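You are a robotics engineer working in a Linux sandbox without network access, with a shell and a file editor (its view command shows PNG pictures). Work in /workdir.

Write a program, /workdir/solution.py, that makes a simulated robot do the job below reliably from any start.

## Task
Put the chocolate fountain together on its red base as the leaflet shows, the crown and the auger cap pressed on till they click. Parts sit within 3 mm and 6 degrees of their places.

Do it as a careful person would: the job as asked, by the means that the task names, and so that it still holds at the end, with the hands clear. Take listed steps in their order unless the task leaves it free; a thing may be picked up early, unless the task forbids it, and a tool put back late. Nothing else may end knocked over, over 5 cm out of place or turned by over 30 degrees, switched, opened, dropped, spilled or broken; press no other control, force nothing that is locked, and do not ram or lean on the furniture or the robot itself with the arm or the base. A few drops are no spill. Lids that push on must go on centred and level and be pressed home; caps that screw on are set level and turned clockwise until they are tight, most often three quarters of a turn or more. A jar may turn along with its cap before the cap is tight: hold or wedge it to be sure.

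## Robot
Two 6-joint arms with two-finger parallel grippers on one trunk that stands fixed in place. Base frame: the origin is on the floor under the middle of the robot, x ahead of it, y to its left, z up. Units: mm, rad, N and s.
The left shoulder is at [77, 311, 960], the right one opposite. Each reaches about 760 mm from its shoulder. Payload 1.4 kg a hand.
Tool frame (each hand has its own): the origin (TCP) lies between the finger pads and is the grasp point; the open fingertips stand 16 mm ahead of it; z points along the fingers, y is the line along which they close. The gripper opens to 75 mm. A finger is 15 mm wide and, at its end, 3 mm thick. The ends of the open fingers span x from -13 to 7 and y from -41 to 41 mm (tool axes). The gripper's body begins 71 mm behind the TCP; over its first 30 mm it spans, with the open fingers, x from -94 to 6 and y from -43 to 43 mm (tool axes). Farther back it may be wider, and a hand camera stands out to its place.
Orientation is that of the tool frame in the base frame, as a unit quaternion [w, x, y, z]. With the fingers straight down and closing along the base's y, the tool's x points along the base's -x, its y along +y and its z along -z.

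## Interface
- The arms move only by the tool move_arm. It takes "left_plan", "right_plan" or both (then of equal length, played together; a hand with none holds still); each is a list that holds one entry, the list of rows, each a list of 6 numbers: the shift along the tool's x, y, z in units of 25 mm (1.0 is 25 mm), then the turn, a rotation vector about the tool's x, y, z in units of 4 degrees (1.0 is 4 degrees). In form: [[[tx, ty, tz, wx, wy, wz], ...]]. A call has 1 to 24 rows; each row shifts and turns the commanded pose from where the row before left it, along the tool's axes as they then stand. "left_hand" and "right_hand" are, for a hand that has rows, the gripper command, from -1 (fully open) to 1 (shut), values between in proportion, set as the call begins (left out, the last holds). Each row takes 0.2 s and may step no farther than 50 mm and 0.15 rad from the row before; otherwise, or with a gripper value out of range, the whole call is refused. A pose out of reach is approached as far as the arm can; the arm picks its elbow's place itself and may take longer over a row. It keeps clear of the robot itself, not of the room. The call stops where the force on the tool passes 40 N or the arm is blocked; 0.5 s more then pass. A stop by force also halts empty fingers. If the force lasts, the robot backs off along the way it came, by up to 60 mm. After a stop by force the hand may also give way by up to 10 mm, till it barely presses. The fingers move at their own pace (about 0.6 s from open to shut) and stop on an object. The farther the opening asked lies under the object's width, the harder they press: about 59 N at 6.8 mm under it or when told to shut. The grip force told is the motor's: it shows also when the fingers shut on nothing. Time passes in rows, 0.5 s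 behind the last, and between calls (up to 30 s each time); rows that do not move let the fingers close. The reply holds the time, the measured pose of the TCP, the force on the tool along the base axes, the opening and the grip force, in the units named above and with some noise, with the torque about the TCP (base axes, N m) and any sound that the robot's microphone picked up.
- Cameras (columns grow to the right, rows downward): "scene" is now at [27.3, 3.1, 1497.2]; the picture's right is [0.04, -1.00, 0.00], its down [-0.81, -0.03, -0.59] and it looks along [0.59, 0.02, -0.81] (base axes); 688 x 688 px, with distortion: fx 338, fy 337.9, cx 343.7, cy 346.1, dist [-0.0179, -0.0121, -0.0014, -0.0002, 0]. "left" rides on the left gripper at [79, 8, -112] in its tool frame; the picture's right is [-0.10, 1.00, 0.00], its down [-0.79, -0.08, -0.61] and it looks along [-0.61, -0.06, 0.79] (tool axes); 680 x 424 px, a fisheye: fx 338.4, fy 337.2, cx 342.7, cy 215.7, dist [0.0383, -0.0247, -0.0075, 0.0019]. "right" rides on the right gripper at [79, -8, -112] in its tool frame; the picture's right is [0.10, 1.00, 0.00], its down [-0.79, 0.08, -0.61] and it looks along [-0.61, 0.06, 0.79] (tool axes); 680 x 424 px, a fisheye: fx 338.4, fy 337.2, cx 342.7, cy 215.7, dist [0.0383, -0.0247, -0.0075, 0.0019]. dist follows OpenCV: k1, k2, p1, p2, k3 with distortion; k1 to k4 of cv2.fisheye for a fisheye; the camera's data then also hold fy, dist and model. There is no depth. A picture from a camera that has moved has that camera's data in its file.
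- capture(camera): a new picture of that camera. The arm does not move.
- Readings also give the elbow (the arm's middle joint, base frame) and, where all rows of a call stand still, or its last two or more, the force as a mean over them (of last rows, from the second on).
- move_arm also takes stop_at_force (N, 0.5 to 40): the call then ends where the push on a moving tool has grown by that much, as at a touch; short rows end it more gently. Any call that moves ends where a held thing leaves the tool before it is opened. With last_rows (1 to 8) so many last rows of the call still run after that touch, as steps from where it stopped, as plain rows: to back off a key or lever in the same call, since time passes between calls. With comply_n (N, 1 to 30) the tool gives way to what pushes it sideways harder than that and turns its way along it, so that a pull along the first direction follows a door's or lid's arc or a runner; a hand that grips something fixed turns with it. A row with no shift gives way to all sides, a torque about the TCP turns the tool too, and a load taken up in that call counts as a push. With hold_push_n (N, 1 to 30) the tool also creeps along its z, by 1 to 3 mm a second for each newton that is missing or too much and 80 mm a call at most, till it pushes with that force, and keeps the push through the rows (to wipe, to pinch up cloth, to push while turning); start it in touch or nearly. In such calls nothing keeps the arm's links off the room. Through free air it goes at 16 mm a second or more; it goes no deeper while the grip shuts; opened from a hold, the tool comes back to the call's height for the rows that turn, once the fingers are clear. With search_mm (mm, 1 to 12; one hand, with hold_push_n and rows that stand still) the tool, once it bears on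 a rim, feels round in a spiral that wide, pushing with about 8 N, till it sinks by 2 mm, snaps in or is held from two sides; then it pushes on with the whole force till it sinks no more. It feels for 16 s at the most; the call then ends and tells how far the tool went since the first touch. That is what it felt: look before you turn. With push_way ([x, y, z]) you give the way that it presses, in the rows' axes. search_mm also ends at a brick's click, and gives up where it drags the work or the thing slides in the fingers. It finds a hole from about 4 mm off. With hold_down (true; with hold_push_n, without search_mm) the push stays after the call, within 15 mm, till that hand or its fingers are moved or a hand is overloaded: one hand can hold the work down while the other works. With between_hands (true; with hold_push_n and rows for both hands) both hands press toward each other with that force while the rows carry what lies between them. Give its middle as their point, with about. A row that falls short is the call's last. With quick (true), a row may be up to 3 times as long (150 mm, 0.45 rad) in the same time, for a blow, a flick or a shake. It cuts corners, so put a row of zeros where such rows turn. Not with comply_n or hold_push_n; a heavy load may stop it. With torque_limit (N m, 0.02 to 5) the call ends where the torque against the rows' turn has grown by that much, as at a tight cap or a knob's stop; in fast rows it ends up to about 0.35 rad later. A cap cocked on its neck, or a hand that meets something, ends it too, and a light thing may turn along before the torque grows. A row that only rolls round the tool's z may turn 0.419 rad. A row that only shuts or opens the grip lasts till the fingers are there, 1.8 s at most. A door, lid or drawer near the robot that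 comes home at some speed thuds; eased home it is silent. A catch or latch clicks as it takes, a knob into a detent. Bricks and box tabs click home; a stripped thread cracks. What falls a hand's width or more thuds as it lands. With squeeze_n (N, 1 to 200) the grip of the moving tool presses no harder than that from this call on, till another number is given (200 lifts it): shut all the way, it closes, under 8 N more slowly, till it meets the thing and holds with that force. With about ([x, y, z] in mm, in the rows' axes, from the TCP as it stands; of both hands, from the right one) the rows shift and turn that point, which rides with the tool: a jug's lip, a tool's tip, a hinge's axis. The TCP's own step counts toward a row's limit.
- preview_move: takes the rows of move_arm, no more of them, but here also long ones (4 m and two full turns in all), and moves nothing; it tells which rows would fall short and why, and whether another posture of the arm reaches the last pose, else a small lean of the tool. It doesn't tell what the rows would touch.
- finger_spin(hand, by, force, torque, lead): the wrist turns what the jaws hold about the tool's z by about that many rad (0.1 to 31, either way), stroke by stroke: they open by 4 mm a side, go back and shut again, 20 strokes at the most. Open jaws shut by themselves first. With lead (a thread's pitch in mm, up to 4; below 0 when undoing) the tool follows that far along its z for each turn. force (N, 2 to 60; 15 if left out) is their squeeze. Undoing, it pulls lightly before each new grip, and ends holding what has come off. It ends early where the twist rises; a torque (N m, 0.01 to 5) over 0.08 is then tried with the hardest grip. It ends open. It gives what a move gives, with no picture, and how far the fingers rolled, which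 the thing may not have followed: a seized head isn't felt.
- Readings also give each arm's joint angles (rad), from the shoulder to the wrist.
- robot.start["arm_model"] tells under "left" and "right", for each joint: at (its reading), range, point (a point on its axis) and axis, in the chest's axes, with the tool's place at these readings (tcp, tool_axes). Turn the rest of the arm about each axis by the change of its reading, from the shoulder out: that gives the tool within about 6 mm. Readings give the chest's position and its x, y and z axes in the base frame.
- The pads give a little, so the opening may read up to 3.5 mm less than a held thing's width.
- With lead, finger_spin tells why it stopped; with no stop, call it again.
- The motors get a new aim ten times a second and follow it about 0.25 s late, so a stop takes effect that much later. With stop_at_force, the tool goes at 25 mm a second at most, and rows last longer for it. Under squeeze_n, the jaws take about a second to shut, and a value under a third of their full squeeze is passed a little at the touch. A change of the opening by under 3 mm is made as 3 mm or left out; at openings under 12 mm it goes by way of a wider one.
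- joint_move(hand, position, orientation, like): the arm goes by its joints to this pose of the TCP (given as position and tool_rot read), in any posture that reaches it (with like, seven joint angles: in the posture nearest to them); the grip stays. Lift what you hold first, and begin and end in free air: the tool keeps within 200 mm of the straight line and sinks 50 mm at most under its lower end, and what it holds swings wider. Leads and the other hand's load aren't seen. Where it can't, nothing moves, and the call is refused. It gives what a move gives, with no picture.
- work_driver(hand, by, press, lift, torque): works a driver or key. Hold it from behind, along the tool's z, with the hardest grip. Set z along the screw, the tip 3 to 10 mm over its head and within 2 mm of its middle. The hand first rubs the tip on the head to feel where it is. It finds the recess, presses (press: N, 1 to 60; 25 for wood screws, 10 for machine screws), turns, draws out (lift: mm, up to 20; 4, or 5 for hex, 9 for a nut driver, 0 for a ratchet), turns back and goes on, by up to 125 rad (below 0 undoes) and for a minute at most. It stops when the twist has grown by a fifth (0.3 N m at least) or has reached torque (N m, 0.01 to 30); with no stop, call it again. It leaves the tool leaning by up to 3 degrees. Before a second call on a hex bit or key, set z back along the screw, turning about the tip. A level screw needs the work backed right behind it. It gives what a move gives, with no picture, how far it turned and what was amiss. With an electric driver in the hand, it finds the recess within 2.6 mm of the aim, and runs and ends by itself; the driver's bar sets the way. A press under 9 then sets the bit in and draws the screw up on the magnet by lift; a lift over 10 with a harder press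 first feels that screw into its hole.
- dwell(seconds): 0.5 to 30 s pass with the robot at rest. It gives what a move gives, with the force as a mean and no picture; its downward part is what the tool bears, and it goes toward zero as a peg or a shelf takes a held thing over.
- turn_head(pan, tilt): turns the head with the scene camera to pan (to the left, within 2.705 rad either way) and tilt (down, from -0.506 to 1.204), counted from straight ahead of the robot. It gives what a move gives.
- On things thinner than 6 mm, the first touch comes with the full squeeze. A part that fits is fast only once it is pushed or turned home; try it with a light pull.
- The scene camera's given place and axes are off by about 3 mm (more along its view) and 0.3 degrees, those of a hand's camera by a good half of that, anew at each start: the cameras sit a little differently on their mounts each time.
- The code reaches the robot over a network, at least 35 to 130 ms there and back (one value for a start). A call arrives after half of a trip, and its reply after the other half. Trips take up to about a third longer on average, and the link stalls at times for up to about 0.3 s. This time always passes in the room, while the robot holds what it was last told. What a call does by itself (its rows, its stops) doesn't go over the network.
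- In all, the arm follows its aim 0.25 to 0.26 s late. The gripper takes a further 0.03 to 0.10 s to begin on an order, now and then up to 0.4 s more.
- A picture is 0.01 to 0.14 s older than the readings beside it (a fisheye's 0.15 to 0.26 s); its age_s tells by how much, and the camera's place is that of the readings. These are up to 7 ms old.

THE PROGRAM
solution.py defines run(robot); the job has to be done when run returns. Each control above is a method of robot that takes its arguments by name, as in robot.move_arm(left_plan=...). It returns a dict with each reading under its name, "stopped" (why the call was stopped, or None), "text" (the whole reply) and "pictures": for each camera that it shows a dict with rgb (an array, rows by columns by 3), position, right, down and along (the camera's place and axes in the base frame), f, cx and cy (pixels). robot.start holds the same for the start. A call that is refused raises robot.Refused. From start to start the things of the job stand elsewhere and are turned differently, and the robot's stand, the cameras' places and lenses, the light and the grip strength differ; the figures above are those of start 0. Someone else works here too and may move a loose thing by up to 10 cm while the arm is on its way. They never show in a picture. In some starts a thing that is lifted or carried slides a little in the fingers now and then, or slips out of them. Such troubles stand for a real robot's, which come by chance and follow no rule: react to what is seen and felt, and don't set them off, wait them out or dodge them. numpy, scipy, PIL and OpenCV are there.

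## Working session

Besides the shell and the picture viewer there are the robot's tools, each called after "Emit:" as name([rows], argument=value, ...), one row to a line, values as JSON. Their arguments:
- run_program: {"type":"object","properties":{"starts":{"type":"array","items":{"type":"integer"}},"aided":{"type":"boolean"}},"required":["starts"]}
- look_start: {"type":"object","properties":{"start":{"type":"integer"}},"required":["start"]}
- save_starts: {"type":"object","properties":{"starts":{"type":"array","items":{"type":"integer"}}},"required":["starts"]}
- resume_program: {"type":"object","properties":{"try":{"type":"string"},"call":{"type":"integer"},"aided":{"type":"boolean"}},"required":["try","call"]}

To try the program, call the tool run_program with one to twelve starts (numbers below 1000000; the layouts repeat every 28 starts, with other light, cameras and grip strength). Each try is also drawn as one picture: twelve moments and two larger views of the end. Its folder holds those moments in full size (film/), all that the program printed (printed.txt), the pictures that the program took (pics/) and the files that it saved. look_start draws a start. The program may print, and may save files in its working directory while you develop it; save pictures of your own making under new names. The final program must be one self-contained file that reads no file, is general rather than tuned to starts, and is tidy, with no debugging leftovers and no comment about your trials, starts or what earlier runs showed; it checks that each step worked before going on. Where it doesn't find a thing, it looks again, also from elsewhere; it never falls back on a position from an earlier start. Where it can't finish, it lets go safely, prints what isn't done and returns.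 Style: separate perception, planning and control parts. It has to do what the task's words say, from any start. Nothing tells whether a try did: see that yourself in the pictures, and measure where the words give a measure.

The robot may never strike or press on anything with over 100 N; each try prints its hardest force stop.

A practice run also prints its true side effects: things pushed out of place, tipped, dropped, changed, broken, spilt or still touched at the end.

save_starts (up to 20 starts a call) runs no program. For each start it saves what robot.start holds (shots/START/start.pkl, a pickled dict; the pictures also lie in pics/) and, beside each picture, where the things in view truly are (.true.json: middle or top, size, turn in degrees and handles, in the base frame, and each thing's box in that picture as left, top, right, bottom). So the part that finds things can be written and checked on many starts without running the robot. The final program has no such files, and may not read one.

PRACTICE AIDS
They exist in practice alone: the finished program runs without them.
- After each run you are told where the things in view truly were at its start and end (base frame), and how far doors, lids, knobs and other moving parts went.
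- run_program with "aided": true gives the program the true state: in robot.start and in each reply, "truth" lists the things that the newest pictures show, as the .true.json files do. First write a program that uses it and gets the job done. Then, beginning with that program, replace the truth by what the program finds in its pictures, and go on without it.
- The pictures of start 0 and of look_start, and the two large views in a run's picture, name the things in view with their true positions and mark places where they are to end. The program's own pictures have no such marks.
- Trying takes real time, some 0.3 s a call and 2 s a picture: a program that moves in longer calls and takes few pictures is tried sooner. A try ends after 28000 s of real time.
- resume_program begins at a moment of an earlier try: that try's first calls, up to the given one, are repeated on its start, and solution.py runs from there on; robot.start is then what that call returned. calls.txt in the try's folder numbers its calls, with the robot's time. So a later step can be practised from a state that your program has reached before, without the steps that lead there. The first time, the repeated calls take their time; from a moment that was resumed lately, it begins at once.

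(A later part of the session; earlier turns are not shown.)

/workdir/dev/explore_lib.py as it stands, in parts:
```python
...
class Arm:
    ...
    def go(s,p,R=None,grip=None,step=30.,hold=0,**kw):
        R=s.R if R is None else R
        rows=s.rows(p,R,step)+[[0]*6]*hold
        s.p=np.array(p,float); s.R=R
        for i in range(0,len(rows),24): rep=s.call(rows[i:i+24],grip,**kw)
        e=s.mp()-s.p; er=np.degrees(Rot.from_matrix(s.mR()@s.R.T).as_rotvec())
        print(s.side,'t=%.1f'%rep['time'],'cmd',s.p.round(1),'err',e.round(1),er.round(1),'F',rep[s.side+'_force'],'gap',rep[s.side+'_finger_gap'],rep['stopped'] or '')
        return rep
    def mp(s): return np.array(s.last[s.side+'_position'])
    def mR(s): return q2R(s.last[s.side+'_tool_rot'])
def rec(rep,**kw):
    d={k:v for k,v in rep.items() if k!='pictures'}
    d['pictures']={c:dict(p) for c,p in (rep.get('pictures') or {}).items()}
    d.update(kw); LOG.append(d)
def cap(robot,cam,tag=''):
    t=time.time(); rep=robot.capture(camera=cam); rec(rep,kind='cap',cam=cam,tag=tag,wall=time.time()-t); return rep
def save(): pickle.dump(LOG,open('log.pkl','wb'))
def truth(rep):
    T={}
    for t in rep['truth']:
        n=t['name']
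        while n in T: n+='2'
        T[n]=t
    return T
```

View /workdir/runs/004_start0/film.png

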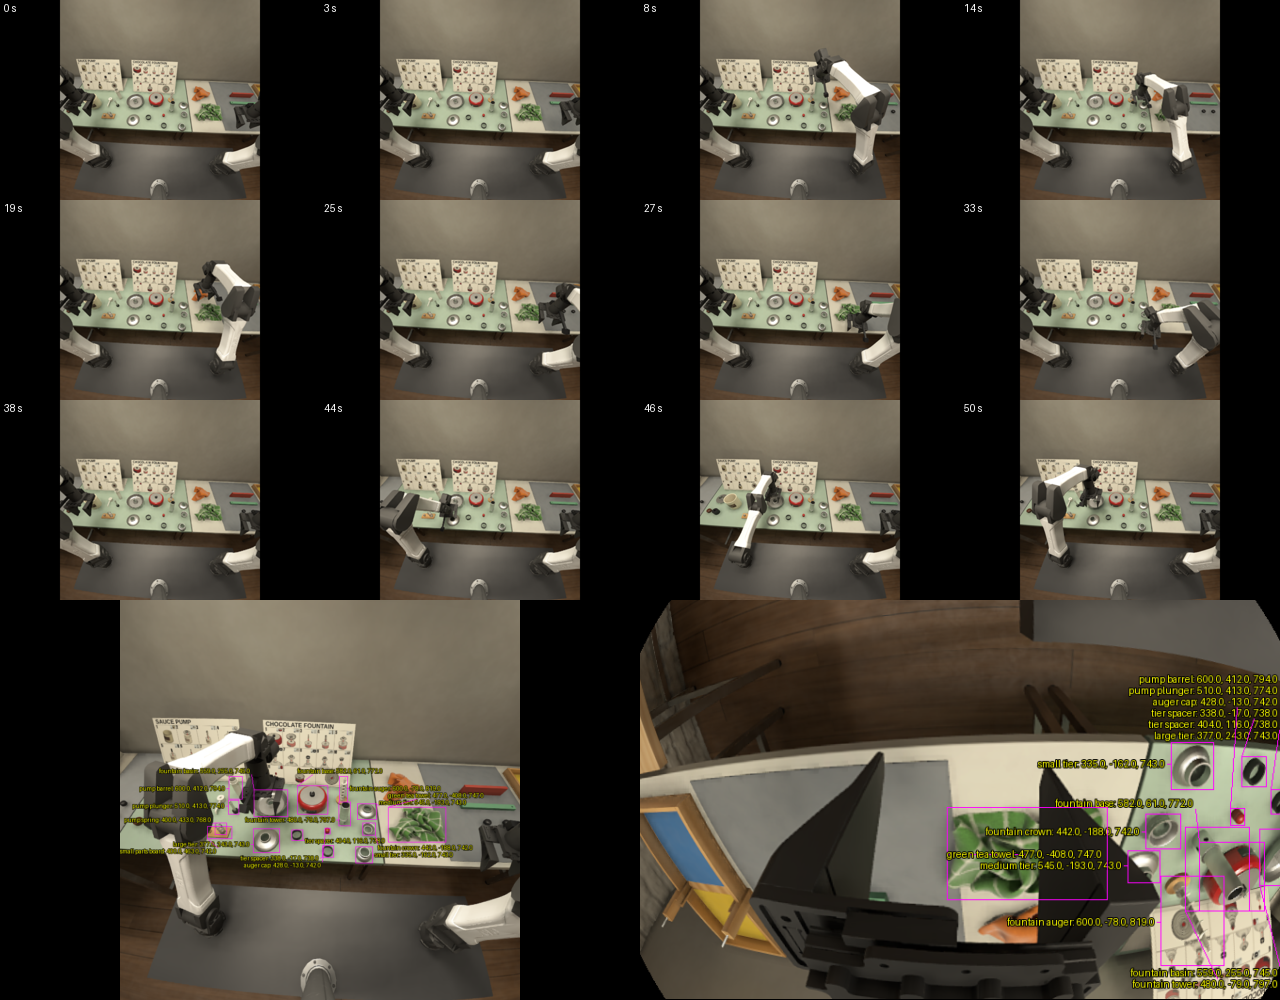

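```bash
cd /workdir; python3 - <<'E'
import pickle,numpy as np
L=pickle.load(open('runs/004_start0/log.pkl','rb'))
for i,d in enumerate(L):
    if d['kind']=='move':
        ex=[l for l in d['text'].split('\n') if not l.startswith(('time','left_','right_','chest','head','right joints','left joints'))]
        if ex: print(i,ex,d[d['side']+'_joint angles'],round(d['wall'],2))
print([round(d['wall'],2) for d in L[1:]])
print(L[4].keys())
E
cat > dev/kin.py <<'E'
import numpy as np,pickle
from scipy.spatial.transform import Rotation as Rot
def rodr(a,t):
    K=np.array([[0,-a[2],a[1]],[a[2],0,-a[0]],[-a[1],a[0],0]])
    return np.eye(3)+np.sin(t)*K+(1-np.cos(t))*K@K
class Kin:
    def __init__(s,m,chest=(0,0,960.)):
        idx=[0,1,3,4,5,6]
        s.at=np.array(m['at'])[idx]; s.lim=np.array(m['range'])[idx]
        s.pt=np.array(m['point'])[idx]+chest; ax=np.array(m['axis'])[idx]; s.ax=ax/np.linalg.norm(ax,axis=1)[:,None]
        s.tcp=np.array(m['tcp'])+chest
        U,_,V=np.linalg.svd(np.array(m['tool_axes']).T); s.R0=U@V
    def fk(s,q,jac=False):
        R=np.eye(3);t=np.zeros(3);P=[];A=[]
        for i in range(6):
            P.append(R@s.pt[i]+t);A.append(R@s.ax[i])
            r=rodr(s.ax[i],q[i]-s.at[i]); t=t+R@(s.pt[i]-r@s.pt[i]); R=R@r
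        p=R@s.tcp+t
        if not jac: return p,R@s.R0
        P=np.array(P);A=np.array(A)
        return p,R@s.R0,np.vstack([np.cross(A,p-P).T,A.T]),P
    def ik(s,p,R,q0=None,margin=0.0):
        q=(s.at if q0 is None else q0).copy()
        for it in range(60):
            pp,RR,J,_=s.fk(q,True)
            e=np.r_[p-pp,200*Rot.from_matrix(R@RR.T).as_rotvec()]
            if np.linalg.norm(e)<0.05:break
            J=J.copy();J[3:]*=200
            dq=np.linalg.solve(J.T@J+100*np.eye(6),J.T@e)
            dq*=min(1,0.4/np.abs(dq).max())
            q=np.clip(q+dq,s.lim[:,0]+margin,s.lim[:,1]-margin)
        return q,np.linalg.norm(e)
def tool_R(yaw=0.,tilt=0.):
    R0=np.diag([-1.,1,-1])
    return Rot.from_euler('z',yaw,degrees=True).as_matrix()@Rot.from_euler('y',-tilt,degrees=True).as_matrix()@R0
E
python3 - <<'E'
import sys;sys.path.insert(0,'dev')
from kin import *
st=pickle.load(open('shots/0/start.pkl','rb'))
K=Kin(st['arm_model']['right'])
L=pickle.load(open('runs/004_start0/log.pkl','rb'))
er=[]
for d in L:
    if d['kind']=='move' and d['side']=='right':
        q=np.array(d['right_joint angles'])[[0,1,3,4,5,6]]
        p,R=K.fk(q); er.append(np.linalg.norm(p-d['right_position']))
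print(np.round(er,1))
# reach in the arm's plane: max radius for (z, tilt)
print('z   '+' '.join(f'{t:9d}' for t in (-30,-20,-10,0,10,20,30,45,60,75,90)))
for z in (745,800,850,900,930,960,1000,1050,1100):
    row=[]
    for tilt in (-30,-20,-10,0,10,20,30,45,60,75,90):
        ok=[];q=None
        for r in range(150,800,10):
            q1,e=K.ik(np.array([60+r,-300,z]),tool_R(0,tilt),q)
            if e<0.5: ok.append(r);q=q1
        row.append(f'{min(ok):4d}-{max(ok):4d}' if ok else '    --   ')
    print(z,' '.join(row))
E
```

```text
5 ['right hand out of reach, approached as far as the arm can: row 10 (row 10: joint 4 at its end (1 is at the shoulder); short by 26.0 mm and 0.0 rad)'] [0.143, 0.367, 0.0, 1.237, 1.534, 1.569, 0.143] 1.06
10 ["right hand out of reach, approached as far as the arm can: row 2 (row 2: the arm can't take that pose from this posture; short by 5.0 mm and 0.0 rad)"] [0.415, 0.963, 0.0, 0.351, 1.243, 1.71, 0.199] 0.45
12 ["right hand out of reach, approached as far as the arm can: row 1 (row 1: the arm can't take that pose from this posture; short by 25.0 mm and 0.017 rad)"] [0.417, 0.995, 0.0, 0.286, 1.26, 1.71, 0.201] 0.37
36 ["right hand out of reach, approached as far as the arm can: row 4 (row 4: the arm would meet the robot's body; short by 21.0 mm and 0.087 rad)"] [-0.216, 0.101, 0.0, 2.557, 0.565, 1.58, -0.044] 0.66
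52 ["left hand out of reach, approached as far as the arm can: row 7 (row 7: the arm can't take that pose from this posture; short by 11.0 mm and 0.017 rad)"] [0.089, 1.328, 0.0, 0.363, 1.349, 1.58, 0.087] 0.93
[0.48, 0.32, 0.31, 0.95, 1.06, 1.0, 0.91, 0.88, 0.82, 0.45, 0.79, 0.37, 0.87, 0.53, 0.84, 1.02, 0.94, 0.62, 1.2, 0.68, 0.83, 0.66, 0.7, 0.91, 1.14, 1.06, 0.66, 1.04, 0.5, 0.73, 1.17, 0.92, 0.91, 0.66, 0.9, 0.66, 0.87, 0.64, 0.92, 0.74, 1.21, 0.56, 0.89, 0.62, 1.45, 1.39, 1.02, 0.72, 0.91, 0.78, 1.18, 0.93, 1.0, 0.87, 0.73, 0.87, 0.85]
dict_keys(['stopped', 'text', 'taken', 'truth', 'pictures', 'kind', 'cam', 'tag', 'wall'])
[0.6 0.4 0.4 0.6 0.7 0.3 0.4 0.3 0.4 0.3 0.2 0.3 0.3 0.2 0.3 0.2 0.1 0.1
 0.3 0.3 0.1 0.4 0.2 0.2 0.3]
z         -30       -20       -10         0        10        20        30        45        60        75        90
745  150- 360  150- 400  150- 450  150- 490  150- 530  150- 570  190- 610  250- 670  330- 710  470- 740  590- 740
800  150- 340  150- 390  150- 440  150- 480  150- 520  150- 570  150- 610  240- 670  300- 720  420- 750  560- 760
850  150- 310  150- 370  150- 420  150- 470  150- 510  150- 560  150- 600  150- 660  280- 720  340- 750  530- 770
900  150- 260  150- 330  150- 390  150- 450  150- 500  150- 540  150- 590  150- 650  180- 710  320- 750  470- 770
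930  150- 220  150- 290  150- 360  150- 430  150- 480  150- 530  150- 570  150- 640  170- 700  290- 750  390- 770
960     --     150- 240  150- 330  150- 400  150- 460  150- 510  150- 560  150- 630  150- 690  220- 740  340- 770
1000     --        --     150- 220  150- 350  150- 430  150- 490  150- 540  150- 610  150- 680  190- 730  240- 770
1050     --        --        --        --     150- 360  150- 440  150- 500  150- 580  150- 650  150- 710  220- 750
1100     --        --        --        --        --     190- 360  150- 460  150- 540  150- 620  150- 690  180- 740
```

```bash
cd /workdir
cat > dev/e2.py <<'E'
def run(robot):
    try: body(robot)
    finally: save()
def body(robot):
    rec(robot.start,kind='start')
    T=truth(robot.start)
    L=Arm(robot,'left');R=Arm(robot,'right')
    K={s:Kin(robot.start['arm_model'][s]) for s in('left','right')}
    c=lambda n:np.array(T[n]['centre'])
    def view(A,p,tilt,tag,dyaw=0,back=0,z=None):
        p=np.array(p,float)
        if z is not None:p[2]=z
        yaw=np.degrees(np.arctan2(p[1]-(300 if A is L else -300),p[0]-60))+dyaw
        Rr=tool_R(yaw,tilt); p=p-back*Rr[:,2]
        q,e=K[A.side].ik(p,Rr,margin=0.03)
        if e>0.5: print('skip',tag,p,tilt); return
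        rep=A.go(p,Rr,hold=1)
        if 'out of reach' in rep['text']:
            print('SHORT',[l for l in rep['text'].split('\n') if 'reach' in l]); A.p=A.mp();A.R=A.mR()
        if tag: cap(robot,A.side,tag)
    view(R,[350,-300,1000],35,'')
    view(R,[560,-100,1020],55,'leaf')
    view(R,[690,-60,1000],70,'leaf')
    view(R,[690,30,1000],75,'leaf')
    view(R,[690,10,930],65,'leaf')
    view(R,c('fountain base'),50,'base',z=930,back=30)
    view(R,c('fountain auger'),60,'',z=990,back=60)
    view(R,c('fountain auger'),60,'auger',z=900,back=50)
    view(R,c('fountain auger'),45,'auger',z=830,back=70)
    view(R,c('fountain auger'),45,'',z=930,back=70)
    view(R,c('fountain tower'),10,'tower',z=900)
    view(R,c('fountain tower'),-5,'tower',z=890)
    view(R,c('fountain tower'),30,'tower',z=850,back=60)
    view(R,c('fountain crown'),10,'',z=900)
    view(R,c('fountain crown'),0,'crown',z=785)
    view(R,c('fountain crown'),35,'crown',z=785,back=10)
    view(R,c('medium tier'),20,'medium',z=790)
    view(R,c('small tier'),10,'',z=830)
    view(R,c('small tier'),0,'small',z=790)
    view(R,c('small tier'),35,'small',z=790,back=10)
    view(R,[338,-17,780],0,'spacer')
    view(R,[338,-17,770],35,'spacer',back=10)
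    view(R,c('auger cap'),35,'cap',z=775,back=15)
    view(R,[338,-17,900],20,'')
    view(R,[350,-150,960],20,'')
    view(L,[377,243,950],10,'')
    view(L,c('large tier'),0,'large',z=795)
    view(L,c('large tier'),35,'large',z=795,back=10)
    view(L,c('fountain basin'),20,'basin',z=810)
    view(L,c('fountain basin'),40,'basin',z=810,back=20)
    view(L,c('fountain base'),40,'',z=900,back=20)
    view(L,c('fountain base'),30,'base',z=835,back=10)
    view(L,c('fountain base'),55,'base',z=835,back=20)
    view(L,[400,150,950],40,'')
    # look at the other gripper from the side
    L.go([420,130,950],tool_R(-80,40),hold=1); R.go([400,-100,930],tool_R(0,0),hold=1); cap(robot,'left','grip');cap(robot,'scene','grip')
    R.go([420,-100,930],tool_R(0,45),hold=1); cap(robot,'left','grip')
    R.go([420,-100,930],tool_R(0,45),grip=1,hold=4); cap(robot,'left','grip');cap(robot,'right','shut')
    R.go([420,-100,930],tool_R(60,45),grip=-0.2,hold=4); cap(robot,'left','grip');cap(robot,'right','half')
    R.go([500,-100,930],tool_R(25,45),hold=1)
    for d in ([1,0,0],[0,1,0],[0,0,-1]):
        for k in range(8): R.go(R.p+0.7*np.array(d))
        for k in range(8): R.go(R.p-0.7*np.array(d))
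    print(robot.preview_move(right_plan=[[[0,0,20,0,0,0]]])['text'])
    print(robot.dwell(seconds=2)['text'])
E
cat dev/explore_lib.py dev/kin.py dev/e2.py > solution.py
```

```text
(no output)
```

Emit:
run_program(starts=[0], aided=true)

```text
start 0: the program ran to its end; ended at 117 s after 119 calls; force stops 0; side effects: none; picture: runs/005_start0/film.png
truly, at the start (base frame, mm): fountain base middle [582.0, 61.0, 772.0], turned -101.0 degrees; fountain basin middle [559.0, 255.0, 745.0], turned -88.0 degrees; fountain auger middle [600.0, -78.0, 819.0], turned -84.0 degrees; fountain tower middle [480.0, -79.0, 797.0], turned 113.0 degrees; large tier middle [377.0, 243.0, 743.0], turned 34.0 degrees; tier spacer middle [404.0, 116.0, 738.0], turned -105.0 degrees; medium tier middle [545.0, -193.0, 743.0], turned -179.0 degrees; tier spacer middle [338.0, -17.0, 738.0], turned 156.0 degrees; small tier middle [335.0, -162.0, 743.0], turned -55.0 degrees; fountain crown middle [442.0, -188.0, 742.0], turned 10.0 degrees; auger cap middle [428.0, -13.0, 742.0], turned -23.0 degrees; pump spring middle [400.0, 433.0, 768.0], turned -90.0 degrees; valve ball middle [400.0, 493.0, 749.0], turned -90.0 degrees; small parts board middle [400.0, 463.0, 742.0], turned -90.0 degrees; green tea towel middle [477.0, -408.0, 747.0], its own corners [[456.0, -319.0, 731.0], [415.0, -375.0, 731.0], [550.0, -487.0, 731.0], [575.0, -361.0, 732.0]], 27% lying open; pump plunger middle [510.0, 413.0, 774.0], turned -90.0 degrees
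truly, at the end (base frame, mm): fountain base middle [582.0, 61.0, 772.0], turned -101.0 degrees; fountain basin middle [559.0, 255.0, 745.0], turned -88.0 degrees; fountain auger middle [600.0, -78.0, 819.0], turned -84.0 degrees; fountain tower middle [480.0, -79.0, 797.0], turned 113.0 degrees; large tier middle [377.0, 243.0, 743.0], turned 34.0 degrees; tier spacer middle [404.0, 116.0, 738.0], turned -105.0 degrees; medium tier middle [545.0, -193.0, 743.0], turned -179.0 degrees; tier spacer middle [338.0, -17.0, 738.0], turned 156.0 degrees; small tier middle [335.0, -162.0, 743.0], turned -55.0 degrees; fountain crown middle [442.0, -188.0, 742.0], turned 10.0 degrees; auger cap middle [428.0, -13.0, 742.0], turned -23.0 degrees; peg stand middle [600.0, -78.0, 741.0], turned -84.0 degrees; pump plunger middle [510.0, 413.0, 774.0], turned -90.0 degrees; pump spring middle [400.0, 433.0, 768.0], turned -90.0 degrees; leaflet middle [782.0, 91.0, 863.0], turned -92.0 degrees; pump barrel middle [600.0, 412.0, 794.0], turned -90.0 degrees
.1] F [1.3, -0.1, 1.3] gap 45.3 
right t=104.5 cmd [ 500.  -100.   927.9] err [-1.   1.3  0. ] [-0.2  0.3  0.1] F [1.5, 1.0, 0.6] gap 45.3 
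right t=105.3 cmd [ 500.  -100.   927.2] err [-0.5  1.2  1. ] [-0.2  0.1  0.1] F [3.1, 2.5, 1.0] gap 45.3 
right t=106.1 cmd [ 500.  -100.   926.5] err [-0.8  1.4  1.4] [-0.2  0.1  0.1] F [1.4, 0.6, -0.1] gap 45.3 
right t=106.9 cmd [ 500.  -100.   925.8] err [-1.2  1.1  0.9] [-0.2  0.1  0.1] F [1.3, 0.2, 0.8] gap 45.3 
right t=107.7 cmd [ 500.  -100.   925.1] err [-0.6  1.2  2. ] [-0.   0.1  0.1] F [3.6, 1.6, 0.3] gap 45.3 
right t=108.4 cmd [ 500.  -100.   924.4] err [-0.7  1.5  2.4] [-0.   0.1  0.1] F [0.4, 0.1, 0.4] gap 45.3 
right t=109.2 cmd [ 500.  -100.   925.1] err [-0.8  1.4  1.7] [-0.   0.1  0.1] F [-0.3, 0.3, 0.3] gap 45.3 
right t=110.0 cmd [ 500.  -100.   925.8] err [-0.7  1.3  1.1] [-0.   0.1  0.1] F [0.7, 0.6, -0.1] gap 45.3 
right t=110.8 cmd [ 500.  -100.   926.5] err [-0.8  1.3  0.3] [-0.   0.1  0.1] F [0.8, 0.6, 0.8] gap 45.3 
right t=111.6 cmd [ 500.  -100.   927.2] err [-0.7  1.2 -0.3] [-0.   0.1  0.1] F [-1.0, 0.2, -0.3] gap 45.3 
right t=112.4 cmd [ 500.  -100.   927.9] err [-0.9  1.2 -1. ] [-0.   0.1  0.1] F [-0.1, 0.1, -0.5] gap 45.3 
right t=113.2 cmd [ 500.  -100.   928.6] err [-0.8  1.2 -1.7] [-0.   0.1  0.1] F [0.8, -0.3, 0.0] gap 45.3 
right t=113.9 cmd [ 500.  -100.   929.3] err [-0.9  1.1 -1.7] [-0.2  0.1  0.1] F [-0.8, 0.5, -0.5] gap 45.3 
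right t=114.7 cmd [ 500. -100.  930.] err [-0.9  1.3 -2.5] [-0.2  0.3  0.1] F [-0.8, 0.1, -1.0] gap 45.3 
right hand would fall short: row 1 (row 1: the arm is stretched; short by 228.0 mm and 0.0 rad; no clear posture reaches the last pose from here)
time: 117.4
left_position: [420.9, 129.9, 950.0]
left_tool_rot: [0.266, 0.602, 0.721, -0.216]
left_force: [-1.3, 1.3, 0.0]
left_mean force: [-0.79, 0.03, -0.3]
left_ft_torque: [-0.03, 0.02, 0.02]
left_finger_gap: 75.0
left_grip_force: 0.1
left_joint angles: [0.276, 0.248, 0.0, 1.726, 0.803, 0.96, -0.998]
left_elbow: [142.1, 277.1, 1216.2]
right_position: [499.1, -98.7, 927.6]
right_tool_rot: [0.372, -0.201, 0.902, 0.082]
right_force: [-0.4, -0.1, -0.9]
right_mean force: [-0.54, -0.04, -0.51]
right_ft_torque: [0.01, 0.01, -0.02]
right_finger_gap: 45.3
right_grip_force: 0.1
right_joint angles: [0.428, 0.332, 0.0, 1.803, 0.225, 1.566, -0.009]
right_elbow: [156.1, -255.8, 1210.1]
chest position: [0.1, 0.1, 959.9]
chest axes: [[1.0, 0.0, 0.0], [0.0, 1.0, 0.0], [0.0, 0.0, 1.0]]
head pan, tilt: [0.042, 0.939]
```

```bash
cd /workdir; cut -c1-110 runs/005_start0/printed.txt | sed -n '1,75p' | awk '{$2="";print}' ; cat > dev/show.py <<'E'
import pickle,sys,cv2,numpy as np
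def pics(run):
    L=pickle.load(open(f'/workdir/runs/{run}/log.pkl','rb'))
    return [(i,d['tag'],d['cam'],d['pictures'][d['cam']],d) for i,d in enumerate(L) if d['kind']=='cap']
def sheet(ims,cols,path):
    h=max(i.shape[0] for i in ims);w=max(i.shape[1] for i in ims)
    ims=[cv2.copyMakeBorder(i,0,h-i.shape[0],0,w-i.shape[1],0) for i in ims]
    while len(ims)%cols: ims.append(np.zeros_like(ims[0]))
    cv2.imwrite(path,np.vstack([np.hstack(ims[i:i+cols]) for i in range(0,len(ims),cols)]))
def bgr(p,label=None,rot=False):
    im=np.ascontiguousarray(p['rgb'][...,::-1])
    if rot: im=np.ascontiguousarray(im[::-1,::-1])
    if label: cv2.putText(im,label,(5,18),0,0.6,(0,255,255),2)
    return im
E
python3 - <<'E'
import sys;sys.path.insert(0,'dev')
from show import *
P=[p for p in pics('005_start0') if p[2]!='scene']
ims=[bgr(p[3],f'{p[0]} {p[1]}',True) for p in P]
print(len(ims))
for k in range(0,len(ims),6): sheet(ims[k:k+6],2,f'dev/s{k//6}.png')
E
```

```text
right  cmd [ 350. -300. 1000.] err [-0.2 -0.5 -0.3] [0.3 0.4 0.3] F [0.1, -0.5, 0.5] gap 75.0
right  cmd [ 560. -100. 1020.] err [-1.9 -1.8 -0.4] [-0.2 0.3 -0.4] F [0.2, -0.4, 1.1] gap 75.0
right  cmd [ 690. -60. 1000.] err [-3.7 1.1 0.5] [-0.2 0.3 0.3] F [-5.2, -2.6, -1.1] gap 75.0
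right  cmd [ 690. 30. 1000.] err [-1.3 -2.8 1.2] [-0. 0.3 -0.2] F [5.1, 2.9, 0.4] gap 75.0
right  cmd [690. 10. 930.] err [-1.1 2.6 8.2] [ 0.4 -0.8 0.1] F [0.6, 0.6, 0.6] gap 75.0
right  cmd [563.1 47.9 949.3] err [ 1.6 0.3 -1.7] [ 0.1 -0.3 0.1] F [2.8, 1.2, 0.4] gap 75.0
right  cmd [ 551.9 -97.8 1020. ] err [-1. 2.4 -1.4] [-0. 0.2 0.3] F [-1.9, -0.6, -1.8] gap 75.0
right  cmd [560. -94.5 925. ] err [-0.5 0.8 4.3] [ 0.1 -0.2 0.1] F [0.3, 2.2, 1.0] gap 75.0
right  cmd [554.2 -96.8 879.5] err [-0.6 2.4 3.4] [ 0.1 -0.3 0.2] F [-5.4, -1.7, 0.9] gap 75.0
right  cmd [554.2 -96.8 979.5] err [ 0.2 0.5 -5.8] [-0.2 0.5 0.3] F [-0.5, 0.6, -1.9] gap 75.0
right  cmd [480. -79. 900.] err [-0.2 -1.7 2.4] [ 0.1 -0.4 0.1] F [-3.6, -2.2, -1.7] gap 75.0
skip  [480. -79. 890.] -5
right  cmd [453.5 -93. 902. ] err [ 1.7 0.8 -0.8] [ 0.1 -0.2 0.1] F [2.1, 0.6, 1.0] gap 75.0
right  cmd [ 442. -188. 900.] err [-0.7 1.7 0.4] [ 0.3 -0.3 0.1] F [-4.4, -1.4, -0.5] gap 75.0
right  cmd [ 442. -188. 785.] err [-3.7 0.8 1.2] [-0. 0.2 0.1] F [-1.4, -0.1, 1.0] gap 75.0
right  cmd [ 436.5 -189.6 793.2] err [-1.1 1.1 -1.8] [0. 0.7 0.1] F [1.9, 0.8, -0.9] gap 75.0
right  cmd [ 545. -193. 790.] err [-2.2 2.7 2. ] [-0. -0.2 0.3] F [-3.6, -0.7, -0.1] gap 75.0
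right  cmd [ 335. -162. 830.] err [ 2. 0.5 -0.8] [ 0.4 -0.4 0.3] F [4.3, 0.3, -0.3] gap 75.0
right  cmd [ 335. -162. 790.] err [-0.5 0. 1.8] [ 0.1 -0.3 -0. ] F [-1.4, -0.7, 0.4] gap 75.0
right  cmd [ 329.9 -164.6 798.2] err [-0.2 0.1 0.1] [ 0.2 0.3 -0. ] F [0.7, 0.6, -0.2] gap 75.0
right  cmd [338. -17. 780.] err [-0.1 -2.4 3.7] [ 0.2 -0.4 -0.3] F [-2.0, -2.8, -0.4] gap 75.0
right  cmd [334. -21.1 778.2] err [-0.2 -0. -1.9] [-0.2 0.5 -0.1] F [1.0, 1.2, -0.6] gap 75.0
right  cmd [421.2 -18.3 787.3] err [-0.5 0.3 2.5] [ 0.1 -0.3 0.1] F [0.8, 1.4, -0.2] gap 75.0
right  cmd [338. -17. 900.] err [ 0.4 -1.6 -3.1] [-0.2 0. 0.4] F [-0.2, -0.3, -1.5] gap 75.0
right  cmd [ 350. -150. 960.] err [ 2.1 2.3 -0.6] [ 0.1 -0. 0. ] F [0.9, 1.8, -0.3] gap 75.0
left  cmd [377. 243. 950.] err [-1.3 1.1 0. ] [-0. 0.1 -0.1] F [-1.5, 0.6, -1.1] gap 75.0
left  cmd [377. 243. 795.] err [2.1 0.5 2.5] [-0.2 -0.6 -0. ] F [0.3, -0.2, 1.1] gap 75.0
left  cmd [371.4 244. 803.2] err [-0.5 0.4 -1.1] [0.4 0.5 0.1] F [2.0, -0.2, -0.2] gap 75.0
left  cmd [559. 255. 810.] err [-0.7 -0.8 1.4] [-0.1 -0.2 -0.3] F [-2.8, -0.1, -0.8] gap 75.0
left  cmd [546.2 256.2 825.3] err [-1.2 -0.4 -3.9] [ 0.2 0.9 -0.2] F [2.7, -0.3, 0.1] gap 75.0
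left  cmd [570.3 66.4 915.3] err [-0.3 0.9 2.4] [-0.2 -0.2 0.4] F [-2.3, 1.5, -1.0] gap 75.0
left  cmd [577.5 63.1 843.7] err [0.4 0.8 2.3] [-0.3 -0.3 0.1] F [-4.2, 1.8, -0.3] gap 75.0
left  cmd [567.1 67.8 846.5] err [-1.5 0.1 -5.1] [0.5 0.8 0. ] F [5.4, -2.5, -1.8] gap 75.0
left  cmd [400. 150. 950.] err [ 2.4 -1.4 -2.4] [-0.2 0. 0.1] F [1.3, -1.3, 0.4] gap 75.0
left  cmd [420. 130. 950.] err [-0.6 -0.3 -0.6] [ 0.1 -0.4 0.5] F [-1.0, 0.9, -0.6] gap 75.0
right  cmd [ 400. -100. 930.] err [-1.5 0.1 1.7] [-0.1 -0.3 0.9] F [-2.6, -0.3, -0.7] gap 75.0
right  cmd [ 420. -100. 930.] err [-0.2 0.1 -0.5] [ 0.3 0.7 -0.1] F [1.4, 0.1, 0.7] gap 75.0
right  cmd [ 420. -100. 930.] err [0.4 0. 0.2] [ 0.1 0.2 -0.1] F [1.0, 0.3, 0.6] gap 0.0
right  cmd [ 420. -100. 930.] err [-1.7 0.9 0.9] [ 0.2 -0.2 -0.2] F [-1.3, -0.1, 0.0] gap 45.3
right  cmd [ 500. -100. 930.] err [-1.3 -0.1 2.5] [ 0. -0.1 0.4] F [3.2, -0.3, 0.0] gap 45.3
right  cmd [ 500.7 -100. 930. ] err [-1.7 -0.5 1.1] [-0.1 0. 0.2] F [-2.8, -1.3, -1.0] gap 45.3
right  cmd [ 501.4 -100. 930. ] err [-1.3 -0.2 1.3] [-0.1 0. 0.2] F [-3.5, -1.4, -1.3] gap 45.3
right  cmd [ 502.1 -100. 930. ] err [-2.1 0. 1.5] [-0.1 0. 0.2] F [-1.5, -1.2, -0.4] gap 45.3
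right  cmd [ 502.8 -100. 930. ] err [-1.5 0.2 1.9] [-0.1 -0.1 0.2] F [-2.0, -0.9, -0.3] gap 45.3
right  cmd [ 503.5 -100. 930. ] err [-2. -0.2 2.1] [-0.1 -0.1 0.2] F [-1.0, 0.2, -0.6] gap 45.3
right  cmd [ 504.2 -100. 930. ] err [-1.5 -0.2 1.9] [-0. -0.1 0.1] F [-1.4, -0.5, -0.4] gap 45.3
right  cmd [ 504.9 -100. 930. ] err [-1. 0.8 2. ] [-0.1 -0.2 0.1] F [-3.1, -0.5, -0.5] gap 45.3
right  cmd [ 505.6 -100. 930. ] err [-1.2 0. 1.8] [-0. -0.1 0.1] F [-2.2, -0.6, 0.4] gap 45.3
right  cmd [ 504.9 -100. 930. ] err [-0.7 0.3 1.8] [-0. -0.1 0.1] F [-0.5, -0.3, 0.3] gap 45.3
right  cmd [ 504.2 -100. 930. ] err [-0.2 0.8 1.8] [-0.1 -0.2 0.1] F [-0.3, -0.3, -0.2] gap 45.3
right  cmd [ 503.5 -100. 930. ] err [0.5 0.8 1.7] [ 0. -0.2 0.1] F [0.0, 0.6, -0.1] gap 45.3
right  cmd [ 502.8 -100. 930. ] err [0.4 0.9 1.5] [-0.1 -0.1 0.2] F [1.5, -0.1, -0.3] gap 45.3
right  cmd [ 502.1 -100. 930. ] err [1.1 1. 1.4] [-0.1 -0.1 0.2] F [1.2, 1.7, -0.2] gap 45.3
right  cmd [ 501.4 -100. 930. ] err [1. 0.5 0.5] [-0.1 0. 0.2] F [1.0, 0.1, -0.9] gap 45.3
right  cmd [ 500.7 -100. 930. ] err [ 0.6 1.1 -0.2] [-0.2 0.1 0.2] F [1.4, 0.0, 0.7] gap 45.3
right  cmd [ 500. -100. 930.] err [ 0.1 0.1 -0.8] [-0.2 0.2 0.2] F [2.4, 0.7, 0.3] gap 45.3
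right  cmd [500. -99.3 930. ] err [ 0. -0.4 -0.9] [-0.2 0.2 0.2] F [0.1, -0.1, 0.1] gap 45.3
right  cmd [500. -98.6 930. ] err [ 0. -1.2 -0.8] [-0.2 0.2 0.2] F [1.1, 0.4, 0.1] gap 45.3
right  cmd [500. -97.9 930. ] err [-0.5 -1.1 -0.7] [-0.3 0.1 0.3] F [0.0, -0.8, -0.9] gap 45.3
right  cmd [500. -97.2 930. ] err [-0.7 -0.6 -1. ] [-0.3 0.1 0.3] F [1.1, -0.4, -0.2] gap 45.3
right  cmd [500. -96.5 930. ] err [-0.6 -1.3 -1. ] [-0.3 0.1 0.3] F [-0.3, -0.4, 0.2] gap 45.3
right  cmd [500. -95.8 930. ] err [-0.8 -1.4 -0.6] [-0.3 0.1 0.3] F [-0.6, -0.5, -0.4] gap 45.3
right  cmd [500. -95.1 930. ] err [-0.9 -1.3 0.1] [-0.3 0.1 0.3] F [-1.4, -1.3, -2.4] gap 45.3
right  cmd [500. -94.4 930. ] err [-1. -1.6 -0.1] [-0.3 0.1 0.3] F [-1.2, -0.7, -1.2] gap 45.3
right  cmd [500. -95.1 930. ] err [-0.9 -0.9 0. ] [-0.3 0.1 0.3] F [-1.0, -0.7, 0.7] gap 45.3
right  cmd [500. -95.8 930. ] err [-0.9 -0.3 0. ] [-0.3 0.1 0.3] F [-0.7, 0.4, -0.6] gap 45.3
right  cmd [500. -96.5 930. ] err [-0.7 -0. 0. ] [-0.3 0.1 0.3] F [-0.6, -0.3, -0.1] gap 45.3
right  cmd [500. -97.2 930. ] err [-0.7 0.6 0.1] [-0.3 0.1 0.3] F [0.8, -0.1, -0.1] gap 45.3
right  cmd [500. -97.9 930. ] err [-0.4 0.8 0.3] [-0.2 0.1 0.2] F [1.1, 0.4, 1.1] gap 45.3
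right  cmd [500. -98.6 930. ] err [-0.2 1.1 0.2] [-0.1 0.2 0.2] F [1.2, -0.2, -0.7] gap 45.3
right  cmd [500. -99.3 930. ] err [-0.2 1.4 0.1] [-0.1 0.2 0.2] F [1.8, 1.0, 0.6] gap 45.3
right  cmd [ 500. -100. 930.] err [0. 1.5 0. ] [-0.2 0.1 0.1] F [2.3, 0.8, -0.2] gap 45.3
right  cmd [ 500. -100. 929.3] err [-0.8 2.6 0.4] [-0.2 0.1 0.2] F [4.3, 1.6, -0.4] gap 45.3
right  cmd [ 500. -100. 928.6] err [-0.6 1.4 0.1] [-0.2 0.3 0.1] F [1.3, -0.1, 1.3] gap 45.3
right  cmd [ 500. -100. 927.9] err [-1. 1.3 0. ] [-0.2 0.3 0.1] F [1.5, 1.0, 0.6] gap 45.3
29
```

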